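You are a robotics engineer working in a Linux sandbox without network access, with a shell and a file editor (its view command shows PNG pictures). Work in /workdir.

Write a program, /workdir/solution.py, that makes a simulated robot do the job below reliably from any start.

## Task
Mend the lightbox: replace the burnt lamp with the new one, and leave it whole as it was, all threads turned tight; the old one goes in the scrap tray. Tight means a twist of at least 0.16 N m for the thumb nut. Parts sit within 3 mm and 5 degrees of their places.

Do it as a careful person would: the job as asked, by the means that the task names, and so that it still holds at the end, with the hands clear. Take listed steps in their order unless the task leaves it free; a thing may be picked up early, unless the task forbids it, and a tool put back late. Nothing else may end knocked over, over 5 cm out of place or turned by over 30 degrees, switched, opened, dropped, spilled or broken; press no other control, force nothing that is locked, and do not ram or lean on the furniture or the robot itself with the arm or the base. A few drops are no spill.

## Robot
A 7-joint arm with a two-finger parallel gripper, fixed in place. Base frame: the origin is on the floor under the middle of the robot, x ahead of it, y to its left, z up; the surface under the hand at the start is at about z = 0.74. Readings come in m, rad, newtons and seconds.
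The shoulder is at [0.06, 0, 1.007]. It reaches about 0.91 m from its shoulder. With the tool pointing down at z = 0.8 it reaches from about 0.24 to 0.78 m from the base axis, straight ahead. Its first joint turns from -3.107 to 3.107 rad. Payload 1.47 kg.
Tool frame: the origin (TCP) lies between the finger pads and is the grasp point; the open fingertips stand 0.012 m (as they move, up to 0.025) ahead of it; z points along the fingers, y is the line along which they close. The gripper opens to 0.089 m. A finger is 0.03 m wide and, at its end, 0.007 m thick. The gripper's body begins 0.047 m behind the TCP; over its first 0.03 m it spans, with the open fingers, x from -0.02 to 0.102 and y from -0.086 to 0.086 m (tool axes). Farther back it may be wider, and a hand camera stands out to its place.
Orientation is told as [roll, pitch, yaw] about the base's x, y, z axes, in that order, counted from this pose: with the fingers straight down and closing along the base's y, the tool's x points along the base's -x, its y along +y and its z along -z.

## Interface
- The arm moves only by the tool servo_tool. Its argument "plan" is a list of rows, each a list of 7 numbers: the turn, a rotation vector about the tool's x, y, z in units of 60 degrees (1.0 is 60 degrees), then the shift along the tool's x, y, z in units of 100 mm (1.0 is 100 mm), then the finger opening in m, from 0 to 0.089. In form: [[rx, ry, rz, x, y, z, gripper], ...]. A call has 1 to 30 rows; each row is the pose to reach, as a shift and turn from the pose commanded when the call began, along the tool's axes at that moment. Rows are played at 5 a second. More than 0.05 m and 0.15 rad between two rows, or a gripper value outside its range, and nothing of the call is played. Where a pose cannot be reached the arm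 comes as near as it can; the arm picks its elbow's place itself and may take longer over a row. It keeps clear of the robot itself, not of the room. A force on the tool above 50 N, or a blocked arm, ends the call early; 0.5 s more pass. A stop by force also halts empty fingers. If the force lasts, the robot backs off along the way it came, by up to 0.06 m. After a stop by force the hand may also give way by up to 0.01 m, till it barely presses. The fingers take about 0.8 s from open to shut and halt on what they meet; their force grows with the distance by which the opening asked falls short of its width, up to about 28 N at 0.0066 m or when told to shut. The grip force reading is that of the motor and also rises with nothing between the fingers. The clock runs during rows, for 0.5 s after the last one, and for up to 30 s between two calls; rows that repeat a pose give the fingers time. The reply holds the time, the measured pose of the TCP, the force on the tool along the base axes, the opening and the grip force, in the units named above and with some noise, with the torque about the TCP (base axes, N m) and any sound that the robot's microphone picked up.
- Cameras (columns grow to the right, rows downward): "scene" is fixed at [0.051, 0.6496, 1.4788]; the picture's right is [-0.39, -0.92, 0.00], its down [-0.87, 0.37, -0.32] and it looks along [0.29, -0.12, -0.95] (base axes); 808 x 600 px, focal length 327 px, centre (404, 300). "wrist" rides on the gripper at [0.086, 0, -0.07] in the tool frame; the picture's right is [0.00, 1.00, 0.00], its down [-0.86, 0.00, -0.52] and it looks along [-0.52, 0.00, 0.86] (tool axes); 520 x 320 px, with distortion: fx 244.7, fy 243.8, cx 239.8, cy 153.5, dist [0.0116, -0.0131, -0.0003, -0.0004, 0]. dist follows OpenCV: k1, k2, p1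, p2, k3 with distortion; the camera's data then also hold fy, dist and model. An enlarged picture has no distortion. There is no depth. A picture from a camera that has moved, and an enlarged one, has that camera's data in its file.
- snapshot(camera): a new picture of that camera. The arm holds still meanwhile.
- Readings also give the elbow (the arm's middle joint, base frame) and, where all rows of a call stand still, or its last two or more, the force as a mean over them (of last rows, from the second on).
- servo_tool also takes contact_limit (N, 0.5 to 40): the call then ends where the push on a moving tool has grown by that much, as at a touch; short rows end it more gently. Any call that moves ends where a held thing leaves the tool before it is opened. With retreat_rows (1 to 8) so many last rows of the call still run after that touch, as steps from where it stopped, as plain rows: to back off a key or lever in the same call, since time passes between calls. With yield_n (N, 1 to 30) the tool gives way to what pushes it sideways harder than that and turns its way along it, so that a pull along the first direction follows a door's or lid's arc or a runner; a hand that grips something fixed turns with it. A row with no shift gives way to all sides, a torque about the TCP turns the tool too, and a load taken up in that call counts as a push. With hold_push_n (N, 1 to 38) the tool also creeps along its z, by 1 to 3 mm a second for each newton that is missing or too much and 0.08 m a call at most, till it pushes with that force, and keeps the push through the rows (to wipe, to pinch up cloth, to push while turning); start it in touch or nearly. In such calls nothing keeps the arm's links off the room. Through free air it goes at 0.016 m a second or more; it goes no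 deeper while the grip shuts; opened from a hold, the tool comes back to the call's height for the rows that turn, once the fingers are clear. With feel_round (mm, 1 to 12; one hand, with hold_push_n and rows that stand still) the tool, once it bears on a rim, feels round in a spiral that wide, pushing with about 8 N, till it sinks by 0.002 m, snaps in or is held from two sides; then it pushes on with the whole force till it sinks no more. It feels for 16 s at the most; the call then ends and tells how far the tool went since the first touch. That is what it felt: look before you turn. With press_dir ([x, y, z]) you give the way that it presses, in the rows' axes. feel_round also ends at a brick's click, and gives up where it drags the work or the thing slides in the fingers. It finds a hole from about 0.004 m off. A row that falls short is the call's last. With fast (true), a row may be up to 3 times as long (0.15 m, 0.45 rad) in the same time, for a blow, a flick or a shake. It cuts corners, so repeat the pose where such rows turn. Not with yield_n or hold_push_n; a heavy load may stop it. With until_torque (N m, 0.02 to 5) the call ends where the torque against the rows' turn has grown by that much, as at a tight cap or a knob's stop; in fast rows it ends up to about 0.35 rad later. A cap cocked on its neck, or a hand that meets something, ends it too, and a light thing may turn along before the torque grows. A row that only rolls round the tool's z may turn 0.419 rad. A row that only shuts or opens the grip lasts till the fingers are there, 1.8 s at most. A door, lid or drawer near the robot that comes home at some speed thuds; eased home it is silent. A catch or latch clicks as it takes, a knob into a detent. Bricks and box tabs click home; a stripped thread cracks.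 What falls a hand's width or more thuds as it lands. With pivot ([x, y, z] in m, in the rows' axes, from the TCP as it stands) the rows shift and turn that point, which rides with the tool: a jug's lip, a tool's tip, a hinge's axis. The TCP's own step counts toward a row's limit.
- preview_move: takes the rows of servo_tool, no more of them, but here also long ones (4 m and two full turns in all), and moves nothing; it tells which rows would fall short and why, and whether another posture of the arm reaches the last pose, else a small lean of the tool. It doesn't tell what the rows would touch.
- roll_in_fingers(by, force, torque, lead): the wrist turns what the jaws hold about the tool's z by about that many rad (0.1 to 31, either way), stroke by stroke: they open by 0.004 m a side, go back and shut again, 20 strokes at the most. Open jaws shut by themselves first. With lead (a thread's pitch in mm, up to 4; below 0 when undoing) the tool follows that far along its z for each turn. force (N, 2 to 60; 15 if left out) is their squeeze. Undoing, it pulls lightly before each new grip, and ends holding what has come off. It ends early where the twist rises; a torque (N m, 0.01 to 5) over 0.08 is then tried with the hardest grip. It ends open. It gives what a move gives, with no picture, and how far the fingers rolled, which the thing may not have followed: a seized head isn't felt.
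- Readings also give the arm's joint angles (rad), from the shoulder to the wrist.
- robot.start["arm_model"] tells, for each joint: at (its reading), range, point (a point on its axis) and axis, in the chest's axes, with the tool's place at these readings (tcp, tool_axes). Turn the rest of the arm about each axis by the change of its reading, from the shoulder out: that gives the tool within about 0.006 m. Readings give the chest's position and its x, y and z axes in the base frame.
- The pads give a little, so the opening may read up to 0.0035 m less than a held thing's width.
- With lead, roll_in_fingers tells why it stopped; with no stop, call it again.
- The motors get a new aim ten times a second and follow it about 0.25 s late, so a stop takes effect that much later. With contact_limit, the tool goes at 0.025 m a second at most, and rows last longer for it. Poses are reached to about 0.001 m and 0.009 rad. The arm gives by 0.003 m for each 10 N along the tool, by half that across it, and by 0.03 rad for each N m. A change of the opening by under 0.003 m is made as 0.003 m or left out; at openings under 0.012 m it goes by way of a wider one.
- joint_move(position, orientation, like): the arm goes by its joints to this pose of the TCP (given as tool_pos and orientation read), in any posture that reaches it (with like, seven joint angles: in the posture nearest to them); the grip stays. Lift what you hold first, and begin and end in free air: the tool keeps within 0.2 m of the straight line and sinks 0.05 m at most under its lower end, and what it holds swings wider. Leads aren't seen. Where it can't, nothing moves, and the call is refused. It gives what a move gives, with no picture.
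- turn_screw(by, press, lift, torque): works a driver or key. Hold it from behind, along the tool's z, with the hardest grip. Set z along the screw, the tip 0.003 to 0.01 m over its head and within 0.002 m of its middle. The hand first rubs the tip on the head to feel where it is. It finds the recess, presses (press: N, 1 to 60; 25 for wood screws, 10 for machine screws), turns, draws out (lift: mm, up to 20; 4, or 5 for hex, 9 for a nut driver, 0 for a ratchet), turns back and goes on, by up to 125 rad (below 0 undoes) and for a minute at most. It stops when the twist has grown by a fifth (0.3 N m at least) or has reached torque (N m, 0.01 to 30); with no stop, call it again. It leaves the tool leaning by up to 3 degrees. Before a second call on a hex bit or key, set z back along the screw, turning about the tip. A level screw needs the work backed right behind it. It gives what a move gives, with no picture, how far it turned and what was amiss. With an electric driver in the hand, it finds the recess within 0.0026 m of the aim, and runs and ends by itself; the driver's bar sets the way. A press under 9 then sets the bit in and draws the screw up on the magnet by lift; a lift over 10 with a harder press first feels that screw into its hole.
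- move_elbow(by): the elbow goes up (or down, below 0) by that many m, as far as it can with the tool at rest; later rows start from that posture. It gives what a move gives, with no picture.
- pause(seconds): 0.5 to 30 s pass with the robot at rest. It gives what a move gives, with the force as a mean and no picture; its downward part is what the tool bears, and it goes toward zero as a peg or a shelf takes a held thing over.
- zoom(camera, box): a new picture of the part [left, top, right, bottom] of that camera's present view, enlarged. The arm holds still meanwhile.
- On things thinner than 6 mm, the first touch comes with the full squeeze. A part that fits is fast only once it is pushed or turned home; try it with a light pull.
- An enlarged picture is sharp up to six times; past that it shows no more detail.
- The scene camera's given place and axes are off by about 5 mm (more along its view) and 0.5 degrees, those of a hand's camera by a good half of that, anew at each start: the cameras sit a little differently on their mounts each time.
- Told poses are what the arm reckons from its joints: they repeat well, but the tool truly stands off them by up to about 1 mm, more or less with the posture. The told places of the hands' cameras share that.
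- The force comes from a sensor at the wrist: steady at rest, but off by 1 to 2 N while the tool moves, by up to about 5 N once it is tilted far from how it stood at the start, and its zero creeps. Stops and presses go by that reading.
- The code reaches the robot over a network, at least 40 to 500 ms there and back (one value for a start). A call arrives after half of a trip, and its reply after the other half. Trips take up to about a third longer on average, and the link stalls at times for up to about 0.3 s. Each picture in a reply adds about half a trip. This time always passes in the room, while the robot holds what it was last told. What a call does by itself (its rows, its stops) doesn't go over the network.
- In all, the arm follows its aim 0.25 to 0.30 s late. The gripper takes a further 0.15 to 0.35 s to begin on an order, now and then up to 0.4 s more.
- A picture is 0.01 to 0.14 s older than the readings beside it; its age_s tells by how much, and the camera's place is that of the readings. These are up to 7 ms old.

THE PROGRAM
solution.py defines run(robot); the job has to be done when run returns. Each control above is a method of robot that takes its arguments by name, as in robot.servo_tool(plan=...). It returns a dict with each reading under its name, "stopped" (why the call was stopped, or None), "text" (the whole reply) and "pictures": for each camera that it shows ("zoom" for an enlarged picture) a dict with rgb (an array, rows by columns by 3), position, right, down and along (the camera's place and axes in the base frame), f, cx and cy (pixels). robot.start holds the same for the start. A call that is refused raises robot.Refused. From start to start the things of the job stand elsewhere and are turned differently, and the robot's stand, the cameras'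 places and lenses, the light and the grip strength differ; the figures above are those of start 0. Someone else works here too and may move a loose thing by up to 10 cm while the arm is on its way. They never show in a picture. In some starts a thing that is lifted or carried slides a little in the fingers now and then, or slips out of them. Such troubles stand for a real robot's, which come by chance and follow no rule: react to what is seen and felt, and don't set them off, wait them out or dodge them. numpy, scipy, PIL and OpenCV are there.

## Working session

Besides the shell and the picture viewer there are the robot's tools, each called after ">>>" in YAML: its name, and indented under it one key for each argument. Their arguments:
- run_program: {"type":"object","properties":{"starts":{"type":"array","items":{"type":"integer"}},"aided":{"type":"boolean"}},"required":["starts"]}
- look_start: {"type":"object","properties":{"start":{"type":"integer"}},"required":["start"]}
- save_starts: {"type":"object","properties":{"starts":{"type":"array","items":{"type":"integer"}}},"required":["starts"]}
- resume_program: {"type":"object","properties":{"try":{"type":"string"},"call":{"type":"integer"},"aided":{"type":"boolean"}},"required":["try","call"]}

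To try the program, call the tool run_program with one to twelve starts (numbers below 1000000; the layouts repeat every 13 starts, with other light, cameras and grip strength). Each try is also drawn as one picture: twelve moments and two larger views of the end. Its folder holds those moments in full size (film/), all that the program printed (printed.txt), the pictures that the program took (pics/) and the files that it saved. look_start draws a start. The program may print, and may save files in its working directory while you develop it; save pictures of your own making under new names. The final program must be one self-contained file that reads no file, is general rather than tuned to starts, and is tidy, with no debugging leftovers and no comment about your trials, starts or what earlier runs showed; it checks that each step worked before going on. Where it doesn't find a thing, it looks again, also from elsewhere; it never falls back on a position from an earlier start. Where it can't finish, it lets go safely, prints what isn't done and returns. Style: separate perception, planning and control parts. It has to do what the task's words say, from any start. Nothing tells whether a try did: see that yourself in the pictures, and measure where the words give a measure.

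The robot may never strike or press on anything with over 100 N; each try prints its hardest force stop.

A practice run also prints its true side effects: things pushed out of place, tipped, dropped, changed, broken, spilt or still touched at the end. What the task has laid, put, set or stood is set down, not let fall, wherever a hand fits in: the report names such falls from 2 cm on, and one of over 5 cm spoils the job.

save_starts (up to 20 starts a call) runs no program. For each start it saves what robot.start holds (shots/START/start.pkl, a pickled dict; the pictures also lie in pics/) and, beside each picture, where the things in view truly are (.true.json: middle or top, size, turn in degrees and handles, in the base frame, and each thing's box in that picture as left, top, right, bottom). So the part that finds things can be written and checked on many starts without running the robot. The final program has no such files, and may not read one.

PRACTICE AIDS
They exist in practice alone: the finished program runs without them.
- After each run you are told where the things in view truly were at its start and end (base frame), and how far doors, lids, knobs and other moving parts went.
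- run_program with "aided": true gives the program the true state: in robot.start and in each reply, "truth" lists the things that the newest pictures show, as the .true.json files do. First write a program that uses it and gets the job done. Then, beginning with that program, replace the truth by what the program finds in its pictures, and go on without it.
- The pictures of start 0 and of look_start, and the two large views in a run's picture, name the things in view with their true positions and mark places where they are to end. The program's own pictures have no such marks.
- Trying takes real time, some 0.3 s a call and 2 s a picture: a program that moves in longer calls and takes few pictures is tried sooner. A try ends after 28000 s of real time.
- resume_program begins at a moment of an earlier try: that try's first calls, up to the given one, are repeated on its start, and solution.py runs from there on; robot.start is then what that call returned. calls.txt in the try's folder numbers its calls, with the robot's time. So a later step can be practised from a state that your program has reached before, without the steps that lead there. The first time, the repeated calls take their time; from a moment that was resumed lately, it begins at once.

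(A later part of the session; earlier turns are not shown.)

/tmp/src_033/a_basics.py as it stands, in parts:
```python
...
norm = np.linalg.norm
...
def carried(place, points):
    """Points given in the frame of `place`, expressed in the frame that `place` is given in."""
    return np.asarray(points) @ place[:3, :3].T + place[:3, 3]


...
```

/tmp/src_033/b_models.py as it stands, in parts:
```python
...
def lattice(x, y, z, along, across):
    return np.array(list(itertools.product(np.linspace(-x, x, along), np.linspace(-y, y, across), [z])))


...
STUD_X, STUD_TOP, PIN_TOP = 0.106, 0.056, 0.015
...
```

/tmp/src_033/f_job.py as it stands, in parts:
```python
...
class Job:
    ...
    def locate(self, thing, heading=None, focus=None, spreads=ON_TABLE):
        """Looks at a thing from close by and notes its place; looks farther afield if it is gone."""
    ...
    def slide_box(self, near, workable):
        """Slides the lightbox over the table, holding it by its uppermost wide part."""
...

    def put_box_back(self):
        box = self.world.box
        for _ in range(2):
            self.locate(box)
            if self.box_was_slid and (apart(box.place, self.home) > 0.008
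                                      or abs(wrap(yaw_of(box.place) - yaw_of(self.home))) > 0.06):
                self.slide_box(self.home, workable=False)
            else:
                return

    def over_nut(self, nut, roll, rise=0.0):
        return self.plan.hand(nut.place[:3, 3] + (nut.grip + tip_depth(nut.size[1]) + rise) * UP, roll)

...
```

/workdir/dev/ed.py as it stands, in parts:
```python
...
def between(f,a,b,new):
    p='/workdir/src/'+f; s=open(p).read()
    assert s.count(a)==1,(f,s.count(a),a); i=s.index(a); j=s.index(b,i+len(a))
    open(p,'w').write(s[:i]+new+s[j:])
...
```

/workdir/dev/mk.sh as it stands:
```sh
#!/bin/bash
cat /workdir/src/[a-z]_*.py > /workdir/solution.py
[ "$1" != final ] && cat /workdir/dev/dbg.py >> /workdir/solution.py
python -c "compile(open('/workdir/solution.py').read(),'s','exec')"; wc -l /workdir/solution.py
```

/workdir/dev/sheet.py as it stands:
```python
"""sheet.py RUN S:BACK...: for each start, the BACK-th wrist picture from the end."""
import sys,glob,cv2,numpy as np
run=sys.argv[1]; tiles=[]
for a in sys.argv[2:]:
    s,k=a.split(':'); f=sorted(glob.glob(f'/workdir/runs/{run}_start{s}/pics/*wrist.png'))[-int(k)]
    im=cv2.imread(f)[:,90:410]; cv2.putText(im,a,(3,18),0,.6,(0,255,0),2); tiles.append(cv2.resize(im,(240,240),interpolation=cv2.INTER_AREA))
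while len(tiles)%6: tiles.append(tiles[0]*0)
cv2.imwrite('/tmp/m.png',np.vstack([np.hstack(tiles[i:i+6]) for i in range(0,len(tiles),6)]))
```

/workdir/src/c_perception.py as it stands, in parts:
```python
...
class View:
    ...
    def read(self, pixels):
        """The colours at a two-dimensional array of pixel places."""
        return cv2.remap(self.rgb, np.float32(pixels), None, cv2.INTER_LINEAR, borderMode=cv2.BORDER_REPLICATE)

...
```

>>> run_program:
  starts: [49,50,51,52,53,54,55,56,57,58,59,60]
  aided: false

```text
start 49: the program ran to its end; ended at 1080 s after 383 calls; force stops 0; side effects: none; picture: runs/033_start49/film.png
truly, at the start (base frame, m): lightbox housing middle [0.644, -0.085, 0.768], turned -29.0 degrees; new lamp middle [0.718, 0.078, 0.75], turned 79.0 degrees; sign face middle [0.644, -0.085, 0.765], turned -29.0 degrees; face frame middle [0.644, -0.085, 0.779], turned -29.0 degrees; thumb nut middle [0.551, -0.034, 0.791], turned -29.0 degrees; thumb nut middle [0.736, -0.136, 0.791], turned -29.0 degrees; scrap tray top [0.607, 0.207, 0.744], turned 127.0 degrees; brown mailer right inner wall middle [0.323, 0.331, 0.741], turned to 0.0 degrees (shut 90.0, open 0.0); brown mailer right wall top middle [0.299, 0.355, 0.741], turned to 0.0 degrees (shut 90.0, open 0.0); brown mailer right outer wall middle [0.274, 0.38, 0.741], turned to 0.0 degrees (shut 90.0, open 0.0); brown mailer right back ear middle [0.333, 0.45, 0.741], turned to 0.0 degrees (shut 90.0, open 0.0); scrap tray middle [0.607, 0.207, 0.752], turned 127.0 degrees; brown mailer right front ear middle [0.204, 0.321, 0.741], turned to -0.0 degrees (shut 90.0, open 0.0); brown mailer right lid wing middle [0.391, 0.525, 0.741], turned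 to 0.0 degrees (shut 90.0, open 0.0); brown mailer middle [0.178, 0.476, 0.741], turned -45.0 degrees; brown mailer back wall middle [0.244, 0.541, 0.741], turned to -0.0 degrees (shut 90.0, open 0.0)
truly, at the end (base frame, m): lightbox housing middle [0.644, -0.084, 0.768], turned -29.0 degrees; sign face middle [0.644, -0.084, 0.765], turned -29.0 degrees; face frame middle [0.644, -0.084, 0.779], turned -29.0 degrees; thumb nut middle [0.551, -0.033, 0.791], turned -79.0 degrees; thumb nut middle [0.737, -0.136, 0.791], turned -45.0 degrees; burnt lamp middle [0.609, 0.207, 0.754], turned 37.0 degrees; scrap tray top [0.607, 0.207, 0.744], turned 127.0 degrees; scrap tray middle [0.607, 0.207, 0.752], turned 127.0 degrees
truly, parts that move: brown mailer right inner wall turns from 90 (shut) to 0 (open) degrees: 0 at the start, 0 to 0 on the way, 0 at the end; brown mailer right wall top turns from 90 (shut) to 0 (open) degrees: 0 at the start, 0 to 0 on the way, 0 at the end; brown mailer right outer wall turns from 90 (shut) to 0 (open) degrees: 0 at the start, 0 to 0 on the way, 0 at the end; brown mailer right back ear turns from 90 (shut) to 0 (open) degrees: 0 at the start, 0 to 0 on the way, 0 at the end; brown mailer right front ear turns from 90 (shut) to 0 (open) degrees: -0 at the start, -0 to -0 on the way, -0 at the end; brown mailer right lid wing turns from 90 (shut) to 0 (open) degrees: 0 at the start, 0 to 0 on the way, 0 at the end; brown mailer back wall turns from 90 (shut) to 0 (open) degrees: -0 at the start, -0 to -0 on the way, -0 at the end; brown mailer front wall turns from 90 (shut) to 0 (open) degrees: 0 at the start, 0 to 0 on the way, 0 at the end
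The lightbox is mended.

start 50: the program ran to its end; ended at 919 s after 330 calls; force stops 0; side effects: none; picture: runs/033_start50/film.png
truly, at the start (base frame, m): lightbox housing middle [0.637, 0.187, 0.768], turned -65.0 degrees; new lamp middle [0.527, 0.045, 0.75], turned 33.0 degrees; sign face middle [0.637, 0.187, 0.765], turned -65.0 degrees; face frame middle [0.637, 0.187, 0.779], turned -65.0 degrees; thumb nut middle [0.592, 0.282, 0.791], turned -65.0 degrees; thumb nut middle [0.682, 0.091, 0.791], turned -65.0 degrees; scrap tray top [0.384, 0.349, 0.744], turned -45.0 degrees; scrap tray middle [0.384, 0.349, 0.752], turned -45.0 degrees; brown mailer right inner wall middle [0.217, 0.437, 0.741], turned to 0.0 degrees (shut 90.0, open 0.0); brown mailer right wall top middle [0.193, 0.462, 0.741], turned to 0.0 degrees (shut 90.0, open 0.0); brown mailer right outer wall middle [0.168, 0.486, 0.741], turned to 0.0 degrees (shut 90.0, open 0.0); brown mailer right back ear middle [0.227, 0.556, 0.741], turned to 0.0 degrees (shut 90.0, open 0.0)
truly, at the end (base frame, m): lightbox housing middle [0.637, 0.185, 0.768], turned -65.0 degrees; sign face middle [0.637, 0.185, 0.765], turned -65.0 degrees; face frame middle [0.637, 0.185, 0.779], turned -65.0 degrees; thumb nut middle [0.592, 0.281, 0.791], turned -55.0 degrees; thumb nut middle [0.682, 0.089, 0.791], turned -38.0 degrees; burnt lamp middle [0.383, 0.35, 0.754], turned 45.0 degrees; scrap tray top [0.384, 0.349, 0.744], turned -45.0 degrees; scrap tray middle [0.384, 0.349, 0.752], turned -45.0 degrees; leaflet middle [0.753, 0.41, 0.873], turned -54.0 degrees
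truly, parts that move: brown mailer right inner wall turns from 90 (shut) to 0 (open) degrees: 0 at the start, 0 to 0 on the way, 0 at the end; brown mailer right wall top turns from 90 (shut) to 0 (open) degrees: 0 at the start, 0 to 0 on the way, 0 at the end; brown mailer right outer wall turns from 90 (shut) to 0 (open) degrees: 0 at the start, 0 to 0 on the way, 0 at the end; brown mailer right back ear turns from 90 (shut) to 0 (open) degrees: 0 at the start, 0 to 0 on the way, 0 at the end; brown mailer right lid wing turns from 90 (shut) to 0 (open) degrees: 0 at the start, 0 to 0 on the way, 0 at the end; brown mailer right front ear turns from 90 (shut) to 0 (open) degrees: -0 at the start, -0 to -0 on the way, -0 at the end; brown mailer front wall turns from 90 (shut) to 0 (open) degrees: 0 at the start, 0 to 0 on the way, 0 at the end; brown mailer tuck flap turns from 90 (shut) to 0 (open) degrees: -0 at the start, -0 to -0 on the way, -0 at the end
The lightbox is mended.

start 51: the program ran to its end; ended at 1026 s after 350 calls; force stops 0; side effects: none; picture: runs/033_start51/film.png
truly, at the start (base frame, m): lightbox housing middle [0.632, 0.003, 0.768], turned -25.0 degrees; new lamp middle [0.715, 0.206, 0.75], turned -45.0 degrees; sign face middle [0.632, 0.003, 0.765], turned -25.0 degrees; face frame middle [0.632, 0.003, 0.779], turned -25.0 degrees; thumb nut middle [0.535, 0.048, 0.791], turned -25.0 degrees; thumb nut middle [0.728, -0.041, 0.791], turned -25.0 degrees; scrap tray top [0.525, 0.278, 0.744], turned -45.0 degrees; brown mailer right front ear middle [0.239, 0.356, 0.741], turned to -0.0 degrees (shut 90.0, open 0.0); brown mailer right wall top middle [0.334, 0.391, 0.741], turned to 0.0 degrees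 (shut 90.0, open 0.0); brown mailer right inner wall middle [0.358, 0.367, 0.741], turned to 0.0 degrees (shut 90.0, open 0.0); brown mailer right outer wall middle [0.309, 0.415, 0.741], turned to 0.0 degrees (shut 90.0, open 0.0); brown mailer right back ear middle [0.369, 0.486, 0.741], turned to 0.0 degrees (shut 90.0, open 0.0); brown mailer front wall middle [0.148, 0.445, 0.741], turned to 0.0 degrees (shut 90.0, open 0.0); brown mailer middle [0.214, 0.511, 0.741], turned -45.0 degrees; scrap tray middle [0.525, 0.278, 0.752], turned -45.0 degrees; brown mailer back wall middle [0.28, 0.577, 0.741], turned to -0.0 degrees (shut 90.0, open 0.0)
truly, at the end (base frame, m): lightbox housing middle [0.633, 0.004, 0.768], turned -24.0 degrees; sign face middle [0.633, 0.005, 0.765], turned -24.0 degrees; face frame middle [0.633, 0.005, 0.779], turned -24.0 degrees; thumb nut middle [0.536, 0.048, 0.791], turned -34.0 degrees; thumb nut middle [0.729, -0.039, 0.791], turned -57.0 degrees; burnt lamp middle [0.525, 0.28, 0.754], turned 45.0 degrees; scrap tray top [0.525, 0.278, 0.744], turned -45.0 degrees; scrap tray middle [0.525, 0.278, 0.752], turned -45.0 degrees
truly, parts that move: brown mailer right front ear turns from 90 (shut) to 0 (open) degrees: -0 at the start, -0 to -0 on the way, -0 at the end; brown mailer right wall top turns from 90 (shut) to 0 (open) degrees: 0 at the start, 0 to 0 on the way, 0 at the end; brown mailer right inner wall turns from 90 (shut) to 0 (open) degrees: 0 at the start, 0 to 0 on the way, 0 at the end; brown mailer right outer wall turns from 90 (shut) to 0 (open) degrees: 0 at the start, 0 to 0 on the way, 0 at the end; brown mailer right back ear turns from 90 (shut) to 0 (open) degrees: 0 at the start, 0 to 0 on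 the way, 0 at the end; brown mailer front wall turns from 90 (shut) to 0 (open) degrees: 0 at the start, 0 to 0 on the way, 0 at the end; brown mailer back wall turns from 90 (shut) to 0 (open) degrees: -0 at the start, -0 to -0 on the way, -0 at the end; brown mailer right lid wing turns from 90 (shut) to 0 (open) degrees: 0 at the start, 0 to 0 on the way, 0 at the end
Mishap: the fingers did not get the new lamp
The lightbox is mended.

start 52: the program ran to its end; ended at 1322 s after 440 calls; force stops 0; side effects: none; picture: runs/033_start52/film.png
truly, at the start (base frame, m): lightbox housing middle [0.442, 0.549, 0.768], turned -14.0 degrees; new lamp middle [0.673, 0.468, 0.75], turned -91.0 degrees; sign face middle [0.442, 0.549, 0.765], turned -14.0 degrees; face frame middle [0.442, 0.549, 0.779], turned -14.0 degrees; thumb nut middle [0.339, 0.575, 0.791], turned -14.0 degrees; thumb nut middle [0.545, 0.524, 0.791], turned -14.0 degrees; scrap tray top [0.225, 0.518, 0.744], turned 0.0 degrees
truly, at the end (base frame, m): lightbox housing middle [0.442, 0.549, 0.768], turned -14.0 degrees; sign face middle [0.442, 0.55, 0.765], turned -14.0 degrees; face frame middle [0.442, 0.55, 0.779], turned -14.0 degrees; thumb nut middle [0.34, 0.575, 0.791], turned -44.0 degrees; thumb nut middle [0.545, 0.523, 0.791], turned 1.0 degrees; burnt lamp middle [0.224, 0.52, 0.754], turned 90.0 degrees; scrap tray top [0.225, 0.518, 0.744], turned 0.0 degrees; scrap tray middle [0.225, 0.518, 0.752], turned 0.0 degrees; brown mailer right inner wall middle [0.044, 0.462, 0.741], turned to 0.0 degrees (shut 90.0, open 0.0); brown mailer right wall top middle [0.01, 0.462, 0.741], turned to 0.0 degrees (shut 90.0, open 0.0)
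truly, parts that move: brown mailer right inner wall turns from 90 (shut) to 0 (open) degrees: 0 at the start, 0 to 0 on the way, 0 at the end; brown mailer right wall top turns from 90 (shut) to 0 (open) degrees: 0 at the start, 0 to 0 on the way, 0 at the end; brown mailer right outer wall turns from 90 (shut) to 0 (open) degrees: 0 at the start, 0 to 0 on the way, 0 at the end; brown mailer right back ear turns from 90 (shut) to 0 (open) degrees: 0 at the start, 0 to 0 on the way, 0 at the end; brown mailer right lid wing turns from 90 (shut) to 0 (open) degrees: 0 at the start, 0 to 0 on the way, 0 at the end; brown mailer right front ear turns from 90 (shut) to 0 (open) degrees: -0 at the start, -0 to -0 on the way, -0 at the end; brown mailer back wall turns from 90 (shut) to 0 (open) degrees: -0 at the start, -0 to -0 on the way, -0 at the end; brown mailer front wall turns from 90 (shut) to 0 (open) degrees: 0 at the start, 0 to 0 on the way, 0 at the end
Mishap: it slipped out of the fingers
Mishap: the fingers did not get the new lamp
Mishap: it slipped out of the fingers
The lightbox is mended.

start 53: the program ran to its end; ended at 1029 s after 352 calls; force stops 0; side effects: none; picture: runs/033_start53/film.png
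truly, at the start (base frame, m): lightbox housing middle [0.631, 0.099, 0.768], turned -20.0 degrees; new lamp middle [0.845, 0.035, 0.75], turned -155.0 degrees; sign face middle [0.631, 0.099, 0.765], turned -20.0 degrees; face frame middle [0.631, 0.099, 0.779], turned -20.0 degrees; thumb nut middle [0.531, 0.136, 0.791], turned -20.0 degrees; thumb nut middle [0.731, 0.063, 0.791], turned -20.0 degrees; scrap tray top [0.455, 0.278, 0.744], turned -45.0 degrees; scrap tray middle [0.455, 0.278, 0.752], turned -45.0 degrees
truly, at the end (base frame, m): lightbox housing middle [0.632, 0.099, 0.768], turned -19.0 degrees; sign face middle [0.632, 0.1, 0.765], turned -19.0 degrees; face frame middle [0.632, 0.099, 0.779], turned -19.0 degrees; thumb nut middle [0.532, 0.134, 0.791], turned -28.0 degrees; thumb nut middle [0.733, 0.064, 0.791], turned -13.0 degrees; burnt lamp middle [0.455, 0.28, 0.754], turned 45.0 degrees; scrap tray top [0.455, 0.278, 0.744], turned -45.0 degrees; scrap tray middle [0.455, 0.278, 0.752], turned -45.0 degrees
truly, parts that move: brown mailer right inner wall turns from 90 (shut) to 0 (open) degrees: 0 at the start, 0 to 0 on the way, 0 at the end; brown mailer right back ear turns from 90 (shut) to 0 (open) degrees: 0 at the start, 0 to 0 on the way, 0 at the end; brown mailer right wall top turns from 90 (shut) to 0 (open) degrees: 0 at the start, 0 to 0 on the way, 0 at the end; brown mailer right lid wing turns from 90 (shut) to 0 (open) degrees: 0 at the start, 0 to 0 on the way, 0 at the end; brown mailer right outer wall turns from 90 (shut) to 0 (open) degrees: 0 at the start, 0 to 0 on the way, 0 at the end; brown mailer right front ear turns from 90 (shut) to 0 (open) degrees: -0 at the start, -0 to -0 on the way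, -0 at the end; brown mailer back wall turns from 90 (shut) to 0 (open) degrees: -0 at the start, -0 to -0 on the way, -0 at the end; brown mailer front wall turns from 90 (shut) to 0 (open) degrees: 0 at the start, 0 to 0 on the way, 0 at the end
The lightbox is mended.

start 54: the program ran to its end; ended at 1077 s after 354 calls; force stops 0; side effects: none; picture: runs/033_start54/film.png
truly, at the start (base frame, m): lightbox housing middle [0.712, 0.123, 0.768], turned -5.0 degrees; new lamp middle [0.64, -0.059, 0.75], turned 149.0 degrees; sign face middle [0.712, 0.123, 0.765], turned -5.0 degrees; face frame middle [0.712, 0.123, 0.779], turned -5.0 degrees; thumb nut middle [0.606, 0.132, 0.791], turned -5.0 degrees; thumb nut middle [0.817, 0.114, 0.791], turned -5.0 degrees; scrap tray top [0.49, 0.243, 0.744], turned -45.0 degrees; scrap tray middle [0.49, 0.243, 0.752], turned -45.0 degrees; brown mailer right inner wall middle [0.323, 0.331, 0.741], turned to 0.0 degrees (shut 90.0, open 0.0); brown mailer right wall top middle [0.299, 0.355, 0.741], turned to 0.0 degrees (shut 90.0, open 0.0); brown mailer right outer wall middle [0.274, 0.38, 0.741], turned to 0.0 degrees (shut 90.0, open 0.0); brown mailer right front ear middle [0.204, 0.321, 0.741], turned to -0.0 degrees (shut 90.0, open 0.0); brown mailer right back ear middle [0.333, 0.45, 0.741], turned to 0.0 degrees (shut 90.0, open 0.0)
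truly, at the end (base frame, m): lightbox housing middle [0.712, 0.123, 0.768], turned -5.0 degrees; sign face middle [0.711, 0.123, 0.765], turned -5.0 degrees; face frame middle [0.711, 0.123, 0.779], turned -5.0 degrees; thumb nut middle [0.606, 0.132, 0.791], turned -68.0 degrees; thumb nut middle [0.817, 0.113, 0.791], turned 11.0 degrees; burnt lamp middle [0.49, 0.244, 0.754], turned 45.0 degrees; scrap tray top [0.49, 0.243, 0.744], turned -45.0 degrees; scrap tray middle [0.49, 0.243, 0.752], turned -45.0 degrees; brown mailer right inner wall middle [0.323, 0.331, 0.741], turned to 0.0 degrees (shut 90.0, open 0.0); brown mailer right wall top middle [0.299, 0.355, 0.741], turned to 0.0 degrees (shut 90.0, open 0.0)
truly, parts that move: brown mailer right inner wall turns from 90 (shut) to 0 (open) degrees: 0 at the start, 0 to 0 on the way, 0 at the end; brown mailer right wall top turns from 90 (shut) to 0 (open) degrees: 0 at the start, 0 to 0 on the way, 0 at the end; brown mailer right outer wall turns from 90 (shut) to 0 (open) degrees: 0 at the start, 0 to 0 on the way, 0 at the end; brown mailer right front ear turns from 90 (shut) to 0 (open) degrees: -0 at the start, -0 to -0 on the way, -0 at the end; brown mailer right back ear turns from 90 (shut) to 0 (open) degrees: 0 at the start, 0 to 0 on the way, 0 at the end; brown mailer right lid wing turns from 90 (shut) to 0 (open) degrees: 0 at the start, 0 to 0 on the way, 0 at the end; brown mailer back wall turns from 90 (shut) to 0 (open) degrees: -0 at the start, -0 to -0 on the way, -0 at the end; brown mailer lid turns from 90 (shut) to 0 (open) degrees: -0 at the start, -0 to -0 on the way, -0 at the end
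The lightbox is mended.

start 55: the program ran to its end; ended at 1032 s after 332 calls; force stops 0; side effects: none; picture: runs/033_start55/film.png
truly, at the start (base frame, m): lightbox housing middle [0.643, 0.233, 0.768], turned -81.0 degrees; new lamp middle [0.722, 0.03, 0.75], turned -154.0 degrees; sign face middle [0.643, 0.233, 0.765], turned -81.0 degrees; face frame middle [0.643, 0.233, 0.779], turned -81.0 degrees; thumb nut middle [0.626, 0.337, 0.791], turned -81.0 degrees; thumb nut middle [0.66, 0.128, 0.791], turned -81.0 degrees; scrap tray top [0.384, 0.349, 0.744], turned -45.0 degrees; scrap tray middle [0.384, 0.349, 0.752], turned -45.0 degrees
truly, at the end (base frame, m): lightbox housing middle [0.646, 0.23, 0.768], turned -81.0 degrees; sign face middle [0.647, 0.23, 0.765], turned -82.0 degrees; face frame middle [0.646, 0.229, 0.779], turned -81.0 degrees; thumb nut middle [0.63, 0.335, 0.791], turned -77.0 degrees; thumb nut middle [0.662, 0.125, 0.791], turned -97.0 degrees; burnt lamp middle [0.384, 0.35, 0.754], turned -135.0 degrees; scrap tray top [0.384, 0.349, 0.744], turned -45.0 degrees; scrap tray middle [0.384, 0.349, 0.752], turned -45.0 degrees; brown mailer right inner wall middle [0.217, 0.437, 0.741], turned to 0.0 degrees (shut 90.0, open 0.0)
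truly, parts that move: brown mailer right inner wall turns from 90 (shut) to 0 (open) degrees: 0 at the start, 0 to 0 on the way, 0 at the end; brown mailer right back ear turns from 90 (shut) to 0 (open) degrees: 0 at the start, 0 to 0 on the way, 0 at the end; brown mailer right wall top turns from 90 (shut) to 0 (open) degrees: 0 at the start, 0 to 0 on the way, 0 at the end; brown mailer right lid wing turns from 90 (shut) to 0 (open) degrees: 0 at the start, 0 to 0 on the way, 0 at the end; brown mailer right outer wall turns from 90 (shut) to 0 (open) degrees: 0 at the start, 0 to 0 on the way, 0 at the end; brown mailer back wall turns from 90 (shut) to 0 (open) degrees: -0 at the start, -0 to -0 on the way, -0 at the end; brown mailer lid turns from 90 (shut) to 0 (open) degrees: -0 at the start, -0 to -0 on the way, -0 at the end; brown mailer right front ear turns from 90 (shut) to 0 (open) degrees: -0 at the start, -0 to -0 on the way, -0 at the end
The lightbox is mended.

start 56: the program ran to its end; ended at 1011 s after 366 calls; force stops 0; side effects: none; picture: runs/033_start56/film.png
truly, at the start (base frame, m): lightbox housing middle [0.709, 0.06, 0.768], turned 0.0 degrees; new lamp middle [0.886, -0.097, 0.75], turned 68.0 degrees; sign face middle [0.709, 0.06, 0.765], turned 0.0 degrees; face frame middle [0.709, 0.06, 0.779], turned 0.0 degrees; thumb nut middle [0.603, 0.06, 0.791], turned 0.0 degrees; thumb nut middle [0.815, 0.06, 0.791], turned 0.0 degrees; scrap tray top [0.525, 0.207, 0.744], turned -45.0 degrees; scrap tray middle [0.525, 0.207, 0.752], turned -45.0 degrees; brown mailer right inner wall middle [0.358, 0.296, 0.741], turned to 0.0 degrees (shut 90.0, open 0.0); brown mailer right wall top middle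 [0.334, 0.32, 0.741], turned to 0.0 degrees (shut 90.0, open 0.0); brown mailer right front ear middle [0.239, 0.285, 0.741], turned to -0.0 degrees (shut 90.0, open 0.0); brown mailer right outer wall middle [0.309, 0.345, 0.741], turned to 0.0 degrees (shut 90.0, open 0.0)
truly, at the end (base frame, m): lightbox housing middle [0.709, 0.06, 0.768], turned 0.0 degrees; sign face middle [0.709, 0.06, 0.765], turned 0.0 degrees; face frame middle [0.709, 0.06, 0.779], turned 0.0 degrees; thumb nut middle [0.603, 0.06, 0.791], turned -7.0 degrees; thumb nut middle [0.815, 0.06, 0.791], turned 4.0 degrees; burnt lamp middle [0.525, 0.208, 0.754], turned 45.0 degrees; scrap tray top [0.525, 0.207, 0.744], turned -45.0 degrees; scrap tray middle [0.525, 0.207, 0.752], turned -45.0 degrees; brown mailer right inner wall middle [0.358, 0.296, 0.741], turned to 0.0 degrees (shut 90.0, open 0.0); brown mailer right wall top middle [0.334, 0.32, 0.741], turned to 0.0 degrees (shut 90.0, open 0.0); brown mailer right front ear middle [0.239, 0.285, 0.741], turned to -0.0 degrees (shut 90.0, open 0.0); brown mailer right outer wall middle [0.309, 0.345, 0.741], turned to 0.0 degrees (shut 90.0, open 0.0)
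truly, parts that move: brown mailer right inner wall turns from 90 (shut) to 0 (open) degrees: 0 at the start, 0 to 0 on the way, 0 at the end; brown mailer right wall top turns from 90 (shut) to 0 (open) degrees: 0 at the start, 0 to 0 on the way, 0 at the end; brown mailer right front ear turns from 90 (shut) to 0 (open) degrees: -0 at the start, -0 to -0 on the way, -0 at the end; brown mailer right outer wall turns from 90 (shut) to 0 (open) degrees: 0 at the start, 0 to 0 on the way, 0 at the end; brown mailer right back ear turns from 90 (shut) to 0 (open) degrees: 0 at the start, 0 to 0 on the way, 0 at the end; brown mailer right lid wing turns from 90 (shut) to 0 (open) degrees: 0 at the start, 0 to 0 on the way, 0 at the end; brown mailer back wall turns from 90 (shut) to 0 (open) degrees: -0 at the start, -0 to -0 on the way, -0 at the end; brown mailer lid turns from 90 (shut) to 0 (open) degrees: -0 at the start, -0 to -0 on the way, -0 at the end
The lightbox is mended.

start 57: the program ran to its end; ended at 1006 s after 378 calls; force stops 0; side effects: none; picture: runs/033_start57/film.png
truly, at the start (base frame, m): lightbox housing middle [0.698, 0.063, 0.768], turned 19.0 degrees; new lamp middle [0.838, -0.027, 0.75], turned -120.0 degrees; sign face middle [0.698, 0.063, 0.765], turned 19.0 degrees; face frame middle [0.698, 0.063, 0.779], turned 19.0 degrees; thumb nut middle [0.598, 0.029, 0.791], turned 19.0 degrees; thumb nut middle [0.799, 0.097, 0.791], turned 19.0 degrees; scrap tray top [0.561, 0.243, 0.744], turned -45.0 degrees; scrap tray middle [0.561, 0.243, 0.752], turned -45.0 degrees; brown mailer right inner wall middle [0.394, 0.331, 0.741], turned to 0.0 degrees (shut 90.0, open 0.0); brown mailer right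 wall top middle [0.369, 0.355, 0.741], turned to 0.0 degrees (shut 90.0, open 0.0); brown mailer right front ear middle [0.274, 0.321, 0.741], turned to -0.0 degrees (shut 90.0, open 0.0); brown mailer right outer wall middle [0.345, 0.38, 0.741], turned to 0.0 degrees (shut 90.0, open 0.0); brown mailer right back ear middle [0.404, 0.45, 0.741], turned to 0.0 degrees (shut 90.0, open 0.0)
truly, at the end (base frame, m): lightbox housing middle [0.698, 0.062, 0.768], turned 18.0 degrees; sign face middle [0.698, 0.062, 0.765], turned 18.0 degrees; face frame middle [0.699, 0.063, 0.779], turned 19.0 degrees; thumb nut middle [0.597, 0.029, 0.791], turned 19.0 degrees; thumb nut middle [0.799, 0.095, 0.791], turned -151.0 degrees; burnt lamp middle [0.56, 0.244, 0.754], turned 45.0 degrees; scrap tray top [0.561, 0.243, 0.744], turned -45.0 degrees; scrap tray middle [0.561, 0.243, 0.752], turned -45.0 degrees; brown mailer right inner wall middle [0.394, 0.331, 0.741], turned to 0.0 degrees (shut 90.0, open 0.0); brown mailer right wall top middle [0.369, 0.355, 0.741], turned to 0.0 degrees (shut 90.0, open 0.0); brown mailer right front ear middle [0.274, 0.321, 0.741], turned to -0.0 degrees (shut 90.0, open 0.0); brown mailer right outer wall middle [0.345, 0.38, 0.741], turned to 0.0 degrees (shut 90.0, open 0.0)
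truly, parts that move: brown mailer right inner wall turns from 90 (shut) to 0 (open) degrees: 0 at the start, 0 to 0 on the way, 0 at the end; brown mailer right wall top turns from 90 (shut) to 0 (open) degrees: 0 at the start, 0 to 0 on the way, 0 at the end; brown mailer right front ear turns from 90 (shut) to 0 (open) degrees: -0 at the start, -0 to -0 on the way, -0 at the end; brown mailer right outer wall turns from 90 (shut) to 0 (open) degrees: 0 at the start, 0 to 0 on the way, 0 at the end; brown mailer right back ear turns from 90 (shut) to 0 (open) degrees: 0 at the start, 0 to 0 on the way, 0 at the end; brown mailer right lid wing turns from 90 (shut) to 0 (open) degrees: 0 at the start, 0 to 0 on the way, 0 at the end; brown mailer back wall turns from 90 (shut) to 0 (open) degrees: -0 at the start, -0 to -0 on the way, -0 at the end; brown mailer front wall turns from 90 (shut) to 0 (open) degrees: 0 at the start, 0 to 0 on the way, 0 at the end
The lightbox is mended.

start 58: the program ran to its end; ended at 1080 s after 368 calls; force stops 0; side effects: none; picture: runs/033_start58/film.png
truly, at the start (base frame, m): lightbox housing middle [0.553, 0.182, 0.768], turned -34.0 degrees; new lamp middle [0.75, 0.223, 0.75], turned -81.0 degrees; sign face middle [0.553, 0.182, 0.765], turned -34.0 degrees; face frame middle [0.553, 0.182, 0.779], turned -34.0 degrees; thumb nut middle [0.465, 0.241, 0.791], turned -34.0 degrees; thumb nut middle [0.641, 0.122, 0.791], turned -34.0 degrees; scrap tray top [0.455, 0.419, 0.744], turned -45.0 degrees; brown mailer right front ear middle [0.168, 0.497, 0.741], turned to -0.0 degrees (shut 90.0, open 0.0); brown mailer right inner wall middle [0.287, 0.508, 0.741], turned to 0.0 degrees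 (shut 90.0, open 0.0); brown mailer right wall top middle [0.263, 0.532, 0.741], turned to 0.0 degrees (shut 90.0, open 0.0); brown mailer right outer wall middle [0.239, 0.557, 0.741], turned to 0.0 degrees (shut 90.0, open 0.0); scrap tray middle [0.455, 0.419, 0.752], turned -45.0 degrees; brown mailer front wall middle [0.077, 0.587, 0.741], turned to 0.0 degrees (shut 90.0, open 0.0); brown mailer right back ear middle [0.298, 0.627, 0.741], turned to 0.0 degrees (shut 90.0, open 0.0); brown mailer middle [0.143, 0.652, 0.741], turned -45.0 degrees
truly, at the end (base frame, m): lightbox housing middle [0.554, 0.176, 0.768], turned -33.0 degrees; sign face middle [0.555, 0.177, 0.765], turned -33.0 degrees; face frame middle [0.555, 0.176, 0.779], turned -33.0 degrees; thumb nut middle [0.466, 0.234, 0.791], turned -40.0 degrees; thumb nut middle [0.643, 0.118, 0.791], turned -33.0 degrees; burnt lamp middle [0.455, 0.418, 0.754], turned 45.0 degrees; scrap tray top [0.455, 0.419, 0.744], turned -45.0 degrees; scrap tray middle [0.455, 0.419, 0.752], turned -45.0 degrees
truly, parts that move: brown mailer right front ear turns from 90 (shut) to 0 (open) degrees: -0 at the start, -0 to -0 on the way, -0 at the end; brown mailer right inner wall turns from 90 (shut) to 0 (open) degrees: 0 at the start, 0 to 0 on the way, 0 at the end; brown mailer right wall top turns from 90 (shut) to 0 (open) degrees: 0 at the start, 0 to 0 on the way, 0 at the end; brown mailer right outer wall turns from 90 (shut) to 0 (open) degrees: 0 at the start, 0 to 0 on the way, 0 at the end; brown mailer front wall turns from 90 (shut) to 0 (open) degrees: 0 at the start, 0 to 0 on the way, 0 at the end; brown mailer right back ear turns from 90 (shut) to 0 (open) degrees: 0 at the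 start, 0 to 0 on the way, 0 at the end; brown mailer right lid wing turns from 90 (shut) to 0 (open) degrees: 0 at the start, 0 to 0 on the way, 0 at the end; brown mailer back wall turns from 90 (shut) to 0 (open) degrees: -0 at the start, -0 to -0 on the way, -0 at the end
The lightbox is mended.

start 59: the program ran to its end; ended at 1092 s after 375 calls; force stops 0; side effects: none; picture: runs/033_start59/film.png
truly, at the start (base frame, m): lightbox housing middle [0.728, -0.108, 0.768], turned -63.0 degrees; new lamp middle [0.909, -0.006, 0.75], turned 22.0 degrees; sign face middle [0.728, -0.108, 0.765], turned -63.0 degrees; face frame middle [0.728, -0.108, 0.779], turned -63.0 degrees; thumb nut middle [0.68, -0.013, 0.791], turned -63.0 degrees; thumb nut middle [0.777, -0.202, 0.791], turned -63.0 degrees; scrap tray top [0.557, 0.096, 0.744], turned 123.0 degrees; scrap tray middle [0.557, 0.096, 0.752], turned 123.0 degrees; brown mailer right inner wall middle [0.394, 0.261, 0.741], turned to 0.0 degrees (shut 90.0, open 0.0); brown mailer right wall top middle [0.369, 0.285, 0.741], turned to 0.0 degrees (shut 90.0, open 0.0); brown mailer right front ear middle [0.274, 0.25, 0.741], turned to -0.0 degrees (shut 90.0, open 0.0); brown mailer right outer wall middle [0.345, 0.309, 0.741], turned to 0.0 degrees (shut 90.0, open 0.0); brown mailer right back ear middle [0.404, 0.38, 0.741], turned to 0.0 degrees (shut 90.0, open 0.0); brown mailer front wall middle [0.184, 0.339, 0.741], turned to 0.0 degrees (shut 90.0, open 0.0); brown mailer middle [0.249, 0.405, 0.741], turned -45.0 degrees; brown mailer right lid wing middle [0.462, 0.454, 0.741], turned to 0.0 degrees (shut 90.0, open 0.0)
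truly, at the end (base frame, m): lightbox housing middle [0.728, -0.108, 0.768], turned -63.0 degrees; sign face middle [0.728, -0.108, 0.765], turned -63.0 degrees; face frame middle [0.728, -0.108, 0.779], turned -63.0 degrees; thumb nut middle [0.68, -0.014, 0.791], turned -65.0 degrees; thumb nut middle [0.777, -0.202, 0.791], turned -87.0 degrees; burnt lamp middle [0.557, 0.097, 0.754], turned 34.0 degrees; scrap tray top [0.557, 0.096, 0.744], turned 123.0 degrees; scrap tray middle [0.557, 0.096, 0.752], turned 123.0 degrees
truly, parts that move: brown mailer right inner wall turns from 90 (shut) to 0 (open) degrees: 0 at the start, 0 to 0 on the way, 0 at the end; brown mailer right wall top turns from 90 (shut) to 0 (open) degrees: 0 at the start, 0 to 0 on the way, 0 at the end; brown mailer right front ear turns from 90 (shut) to 0 (open) degrees: -0 at the start, -0 to -0 on the way, -0 at the end; brown mailer right outer wall turns from 90 (shut) to 0 (open) degrees: 0 at the start, 0 to 0 on the way, 0 at the end; brown mailer right back ear turns from 90 (shut) to 0 (open) degrees: 0 at the start, 0 to 0 on the way, 0 at the end; brown mailer front wall turns from 90 (shut) to 0 (open) degrees: 0 at the start, 0 to 0 on the way, 0 at the end; brown mailer right lid wing turns from 90 (shut) to 0 (open) degrees: 0 at the start, 0 to 0 on the way, 0 at the end; brown mailer back wall turns from 90 (shut) to 0 (open) degrees: -0 at the start, -0 to -0 on the way, -0 at the end
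Mishap: it slipped out of the fingers
The lightbox is mended.

start 60: the program ran to its end; ended at 1047 s after 354 calls; force stops 0; side effects: none; picture: runs/033_start60/film.png
truly, at the start (base frame, m): lightbox housing middle [0.318, 0.603, 0.768], turned 17.0 degrees; new lamp middle [0.378, 0.408, 0.75], turned -14.0 degrees; sign face middle [0.318, 0.603, 0.765], turned 17.0 degrees; face frame middle [0.318, 0.603, 0.779], turned 17.0 degrees; thumb nut middle [0.217, 0.571, 0.791], turned 17.0 degrees; thumb nut middle [0.419, 0.635, 0.791], turned 17.0 degrees; scrap tray top [0.068, 0.531, 0.744], turned 169.0 degrees; scrap tray middle [0.068, 0.531, 0.752], turned 169.0 degrees; brown mailer right inner wall middle [-0.156, 0.463, 0.741], turned to 0.0 degrees (shut 90.0, open 0.0); brown mailer right wall top middle [-0.19, 0.463, 0.741], turned to 0.0 degrees (shut 90.0, open 0.0)
truly, at the end (base frame, m): lightbox housing middle [0.319, 0.603, 0.768], turned 18.0 degrees; sign face middle [0.318, 0.603, 0.765], turned 18.0 degrees; face frame middle [0.319, 0.603, 0.779], turned 18.0 degrees; thumb nut middle [0.218, 0.57, 0.791], turned 25.0 degrees; thumb nut middle [0.42, 0.635, 0.791], turned 33.0 degrees; burnt lamp middle [0.067, 0.531, 0.754], turned 80.0 degrees; scrap tray top [0.068, 0.531, 0.744], turned 169.0 degrees; scrap tray middle [0.068, 0.531, 0.752], turned 169.0 degrees
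truly, parts that move: brown mailer right inner wall turns from 90 (shut) to 0 (open) degrees: 0 at the start, 0 to 0 on the way, 0 at the end; brown mailer right wall top turns from 90 (shut) to 0 (open) degrees: 0 at the start, 0 to 0 on the way, 0 at the end; brown mailer right back ear turns from 90 (shut) to 0 (open) degrees: 0 at the start, 0 to 0 on the way, 0 at the end; brown mailer right outer wall turns from 90 (shut) to 0 (open) degrees: 0 at the start, 0 to 0 on the way, 0 at the end; brown mailer right lid wing turns from 90 (shut) to 0 (open) degrees: 0 at the start, 0 to 0 on the way, 0 at the end; brown mailer right front ear turns from 90 (shut) to 0 (open) degrees: -0 at the start, -0 to -0 on the way, -0 at the end; brown mailer back wall turns from 90 (shut) to 0 (open) degrees: -0 at the start, -0 to -0 on the way, -0 at the end; brown mailer front wall turns from 90 (shut) to 0 (open) degrees: 0 at the start, 0 to 0 on the way, 0 at the end
The lightbox is mended.
```

```bash
cd /workdir; python dev/sheet.py 033 49:15 50:14 51:14 52:15 53:14 54:15 55:14 56:15 57:15 58:14 59:15 60:15; for s in $(seq 49 60); do echo -n "$s:$(ls runs/033_start$s/pics/*wrist*.png | wc -l) "; done
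```

```text
49:46 50:41 51:46 52:69 53:44 54:43 55:41 56:46 57:46 58:45 59:49 60:43 
```

View /tmp/m.png

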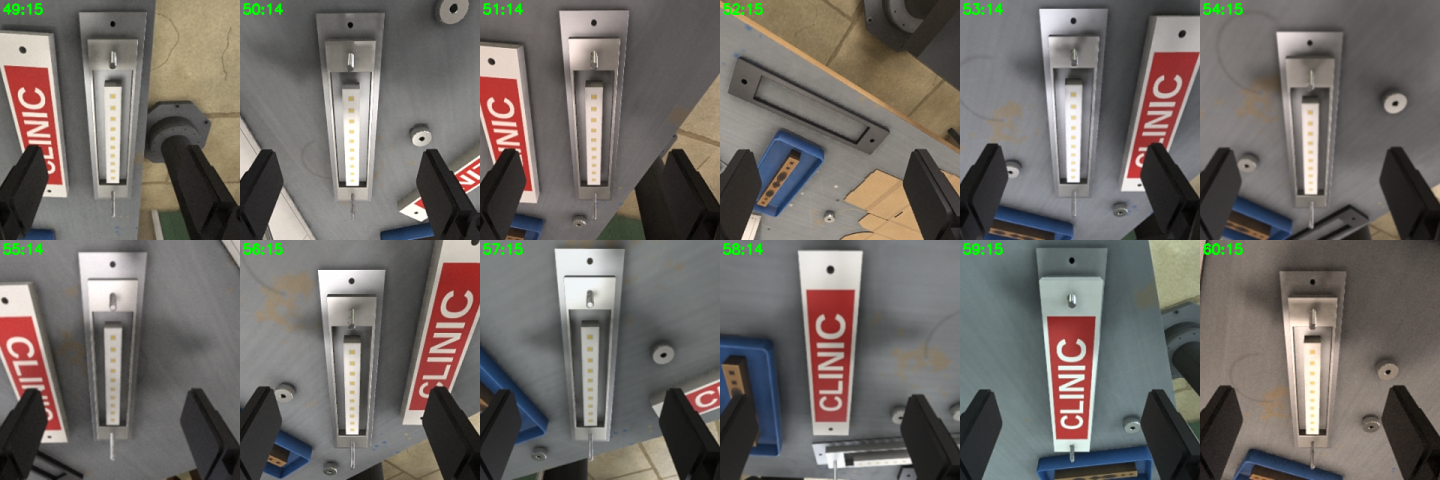

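```bash
cd /workdir; python - <<'E'
exec(open('/workdir/dev/ed.py').read())
between(F,"    def put_box_back(self):","    def over_nut(",'''    def put_box_back(self):
        """Slides the lightbox back to where it stood if the work has shifted it, but not if someone else has."""
        box, studs = self.world.box, lattice(STUD_X, 0, 0, 2, 1)
        self.locate(box)
        for _ in range(2):
            off = norm(carried(box.place, studs) - carried(self.home, studs), axis=1).max()
            if off < 0.002 or (off > 0.02 and not self.box_was_slid):
                return
            self.slide_box(self.home, workable=False)
            self.locate(box)

''')
E
grep -n -A14 "def put_box_back" src/f_job.py; python dev/sheet.py 033 58:15 59:18 59:14 59:13 59:12 59:11 52:44 52:42 52:40 52:36 52:32 52:30 52:28 52:26 52:24 52:23 52:22 52:19
```

```text
394:    def put_box_back(self):
395-        """Slides the lightbox back to where it stood if the work has shifted it, but not if someone else has."""
396-        box, studs = self.world.box, lattice(STUD_X, 0, 0, 2, 1)
397-        self.locate(box)
398-        for _ in range(2):
399-            off = norm(carried(box.place, studs) - carried(self.home, studs), axis=1).max()
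400-            if off < 0.002 or (off > 0.02 and not self.box_was_slid):
401-                return
402-            self.slide_box(self.home, workable=False)
403-            self.locate(box)
404-
405-    def over_nut(self, nut, roll, rise=0.0):
406-        return self.plan.hand(nut.place[:3, 3] + (nut.grip + tip_depth(nut.size[1]) + rise) * UP, roll)
407-
408-    def unscrew(self, nut):
```

View /tmp/m.png

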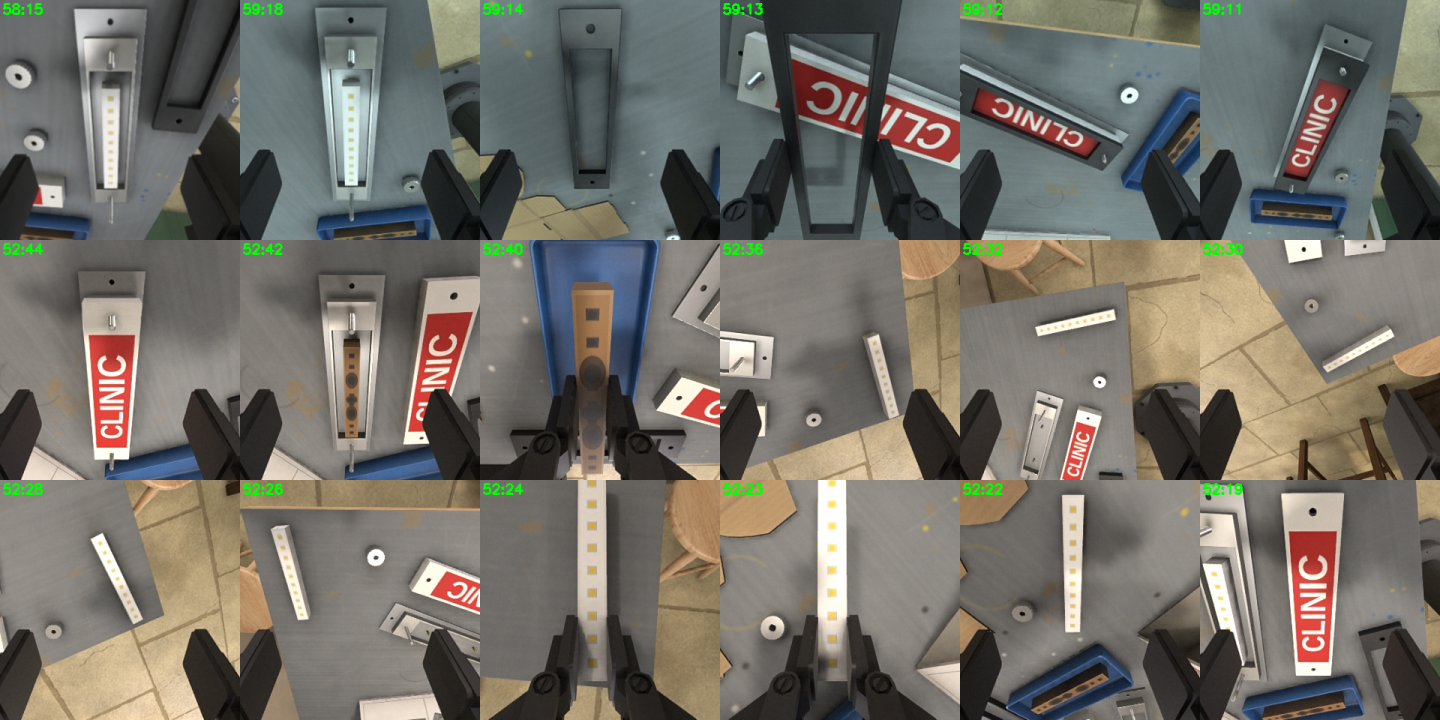

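```bash
cd /workdir; dev/mk.sh; python dev/mock.py 6 9; rm -rf /tmp/src_034; cp -r src /tmp/src_034; dev/mk.sh final; cp solution.py /tmp/final_034.py; awk 'length>120' solution.py | wc -l
```

```text
2173 /workdir/solution.py
== layout 6
The lightbox is mended.
calls 327 sim 698.9 real 13
   min spare 0.016 max roll 2.15 bend 0.29 
== layout 9
The lightbox is mended.
calls 346 sim 752.2 real 13
   min spare 0.015 max roll 2.22 bend 0.35 slid
2069 /workdir/solution.py
0
```

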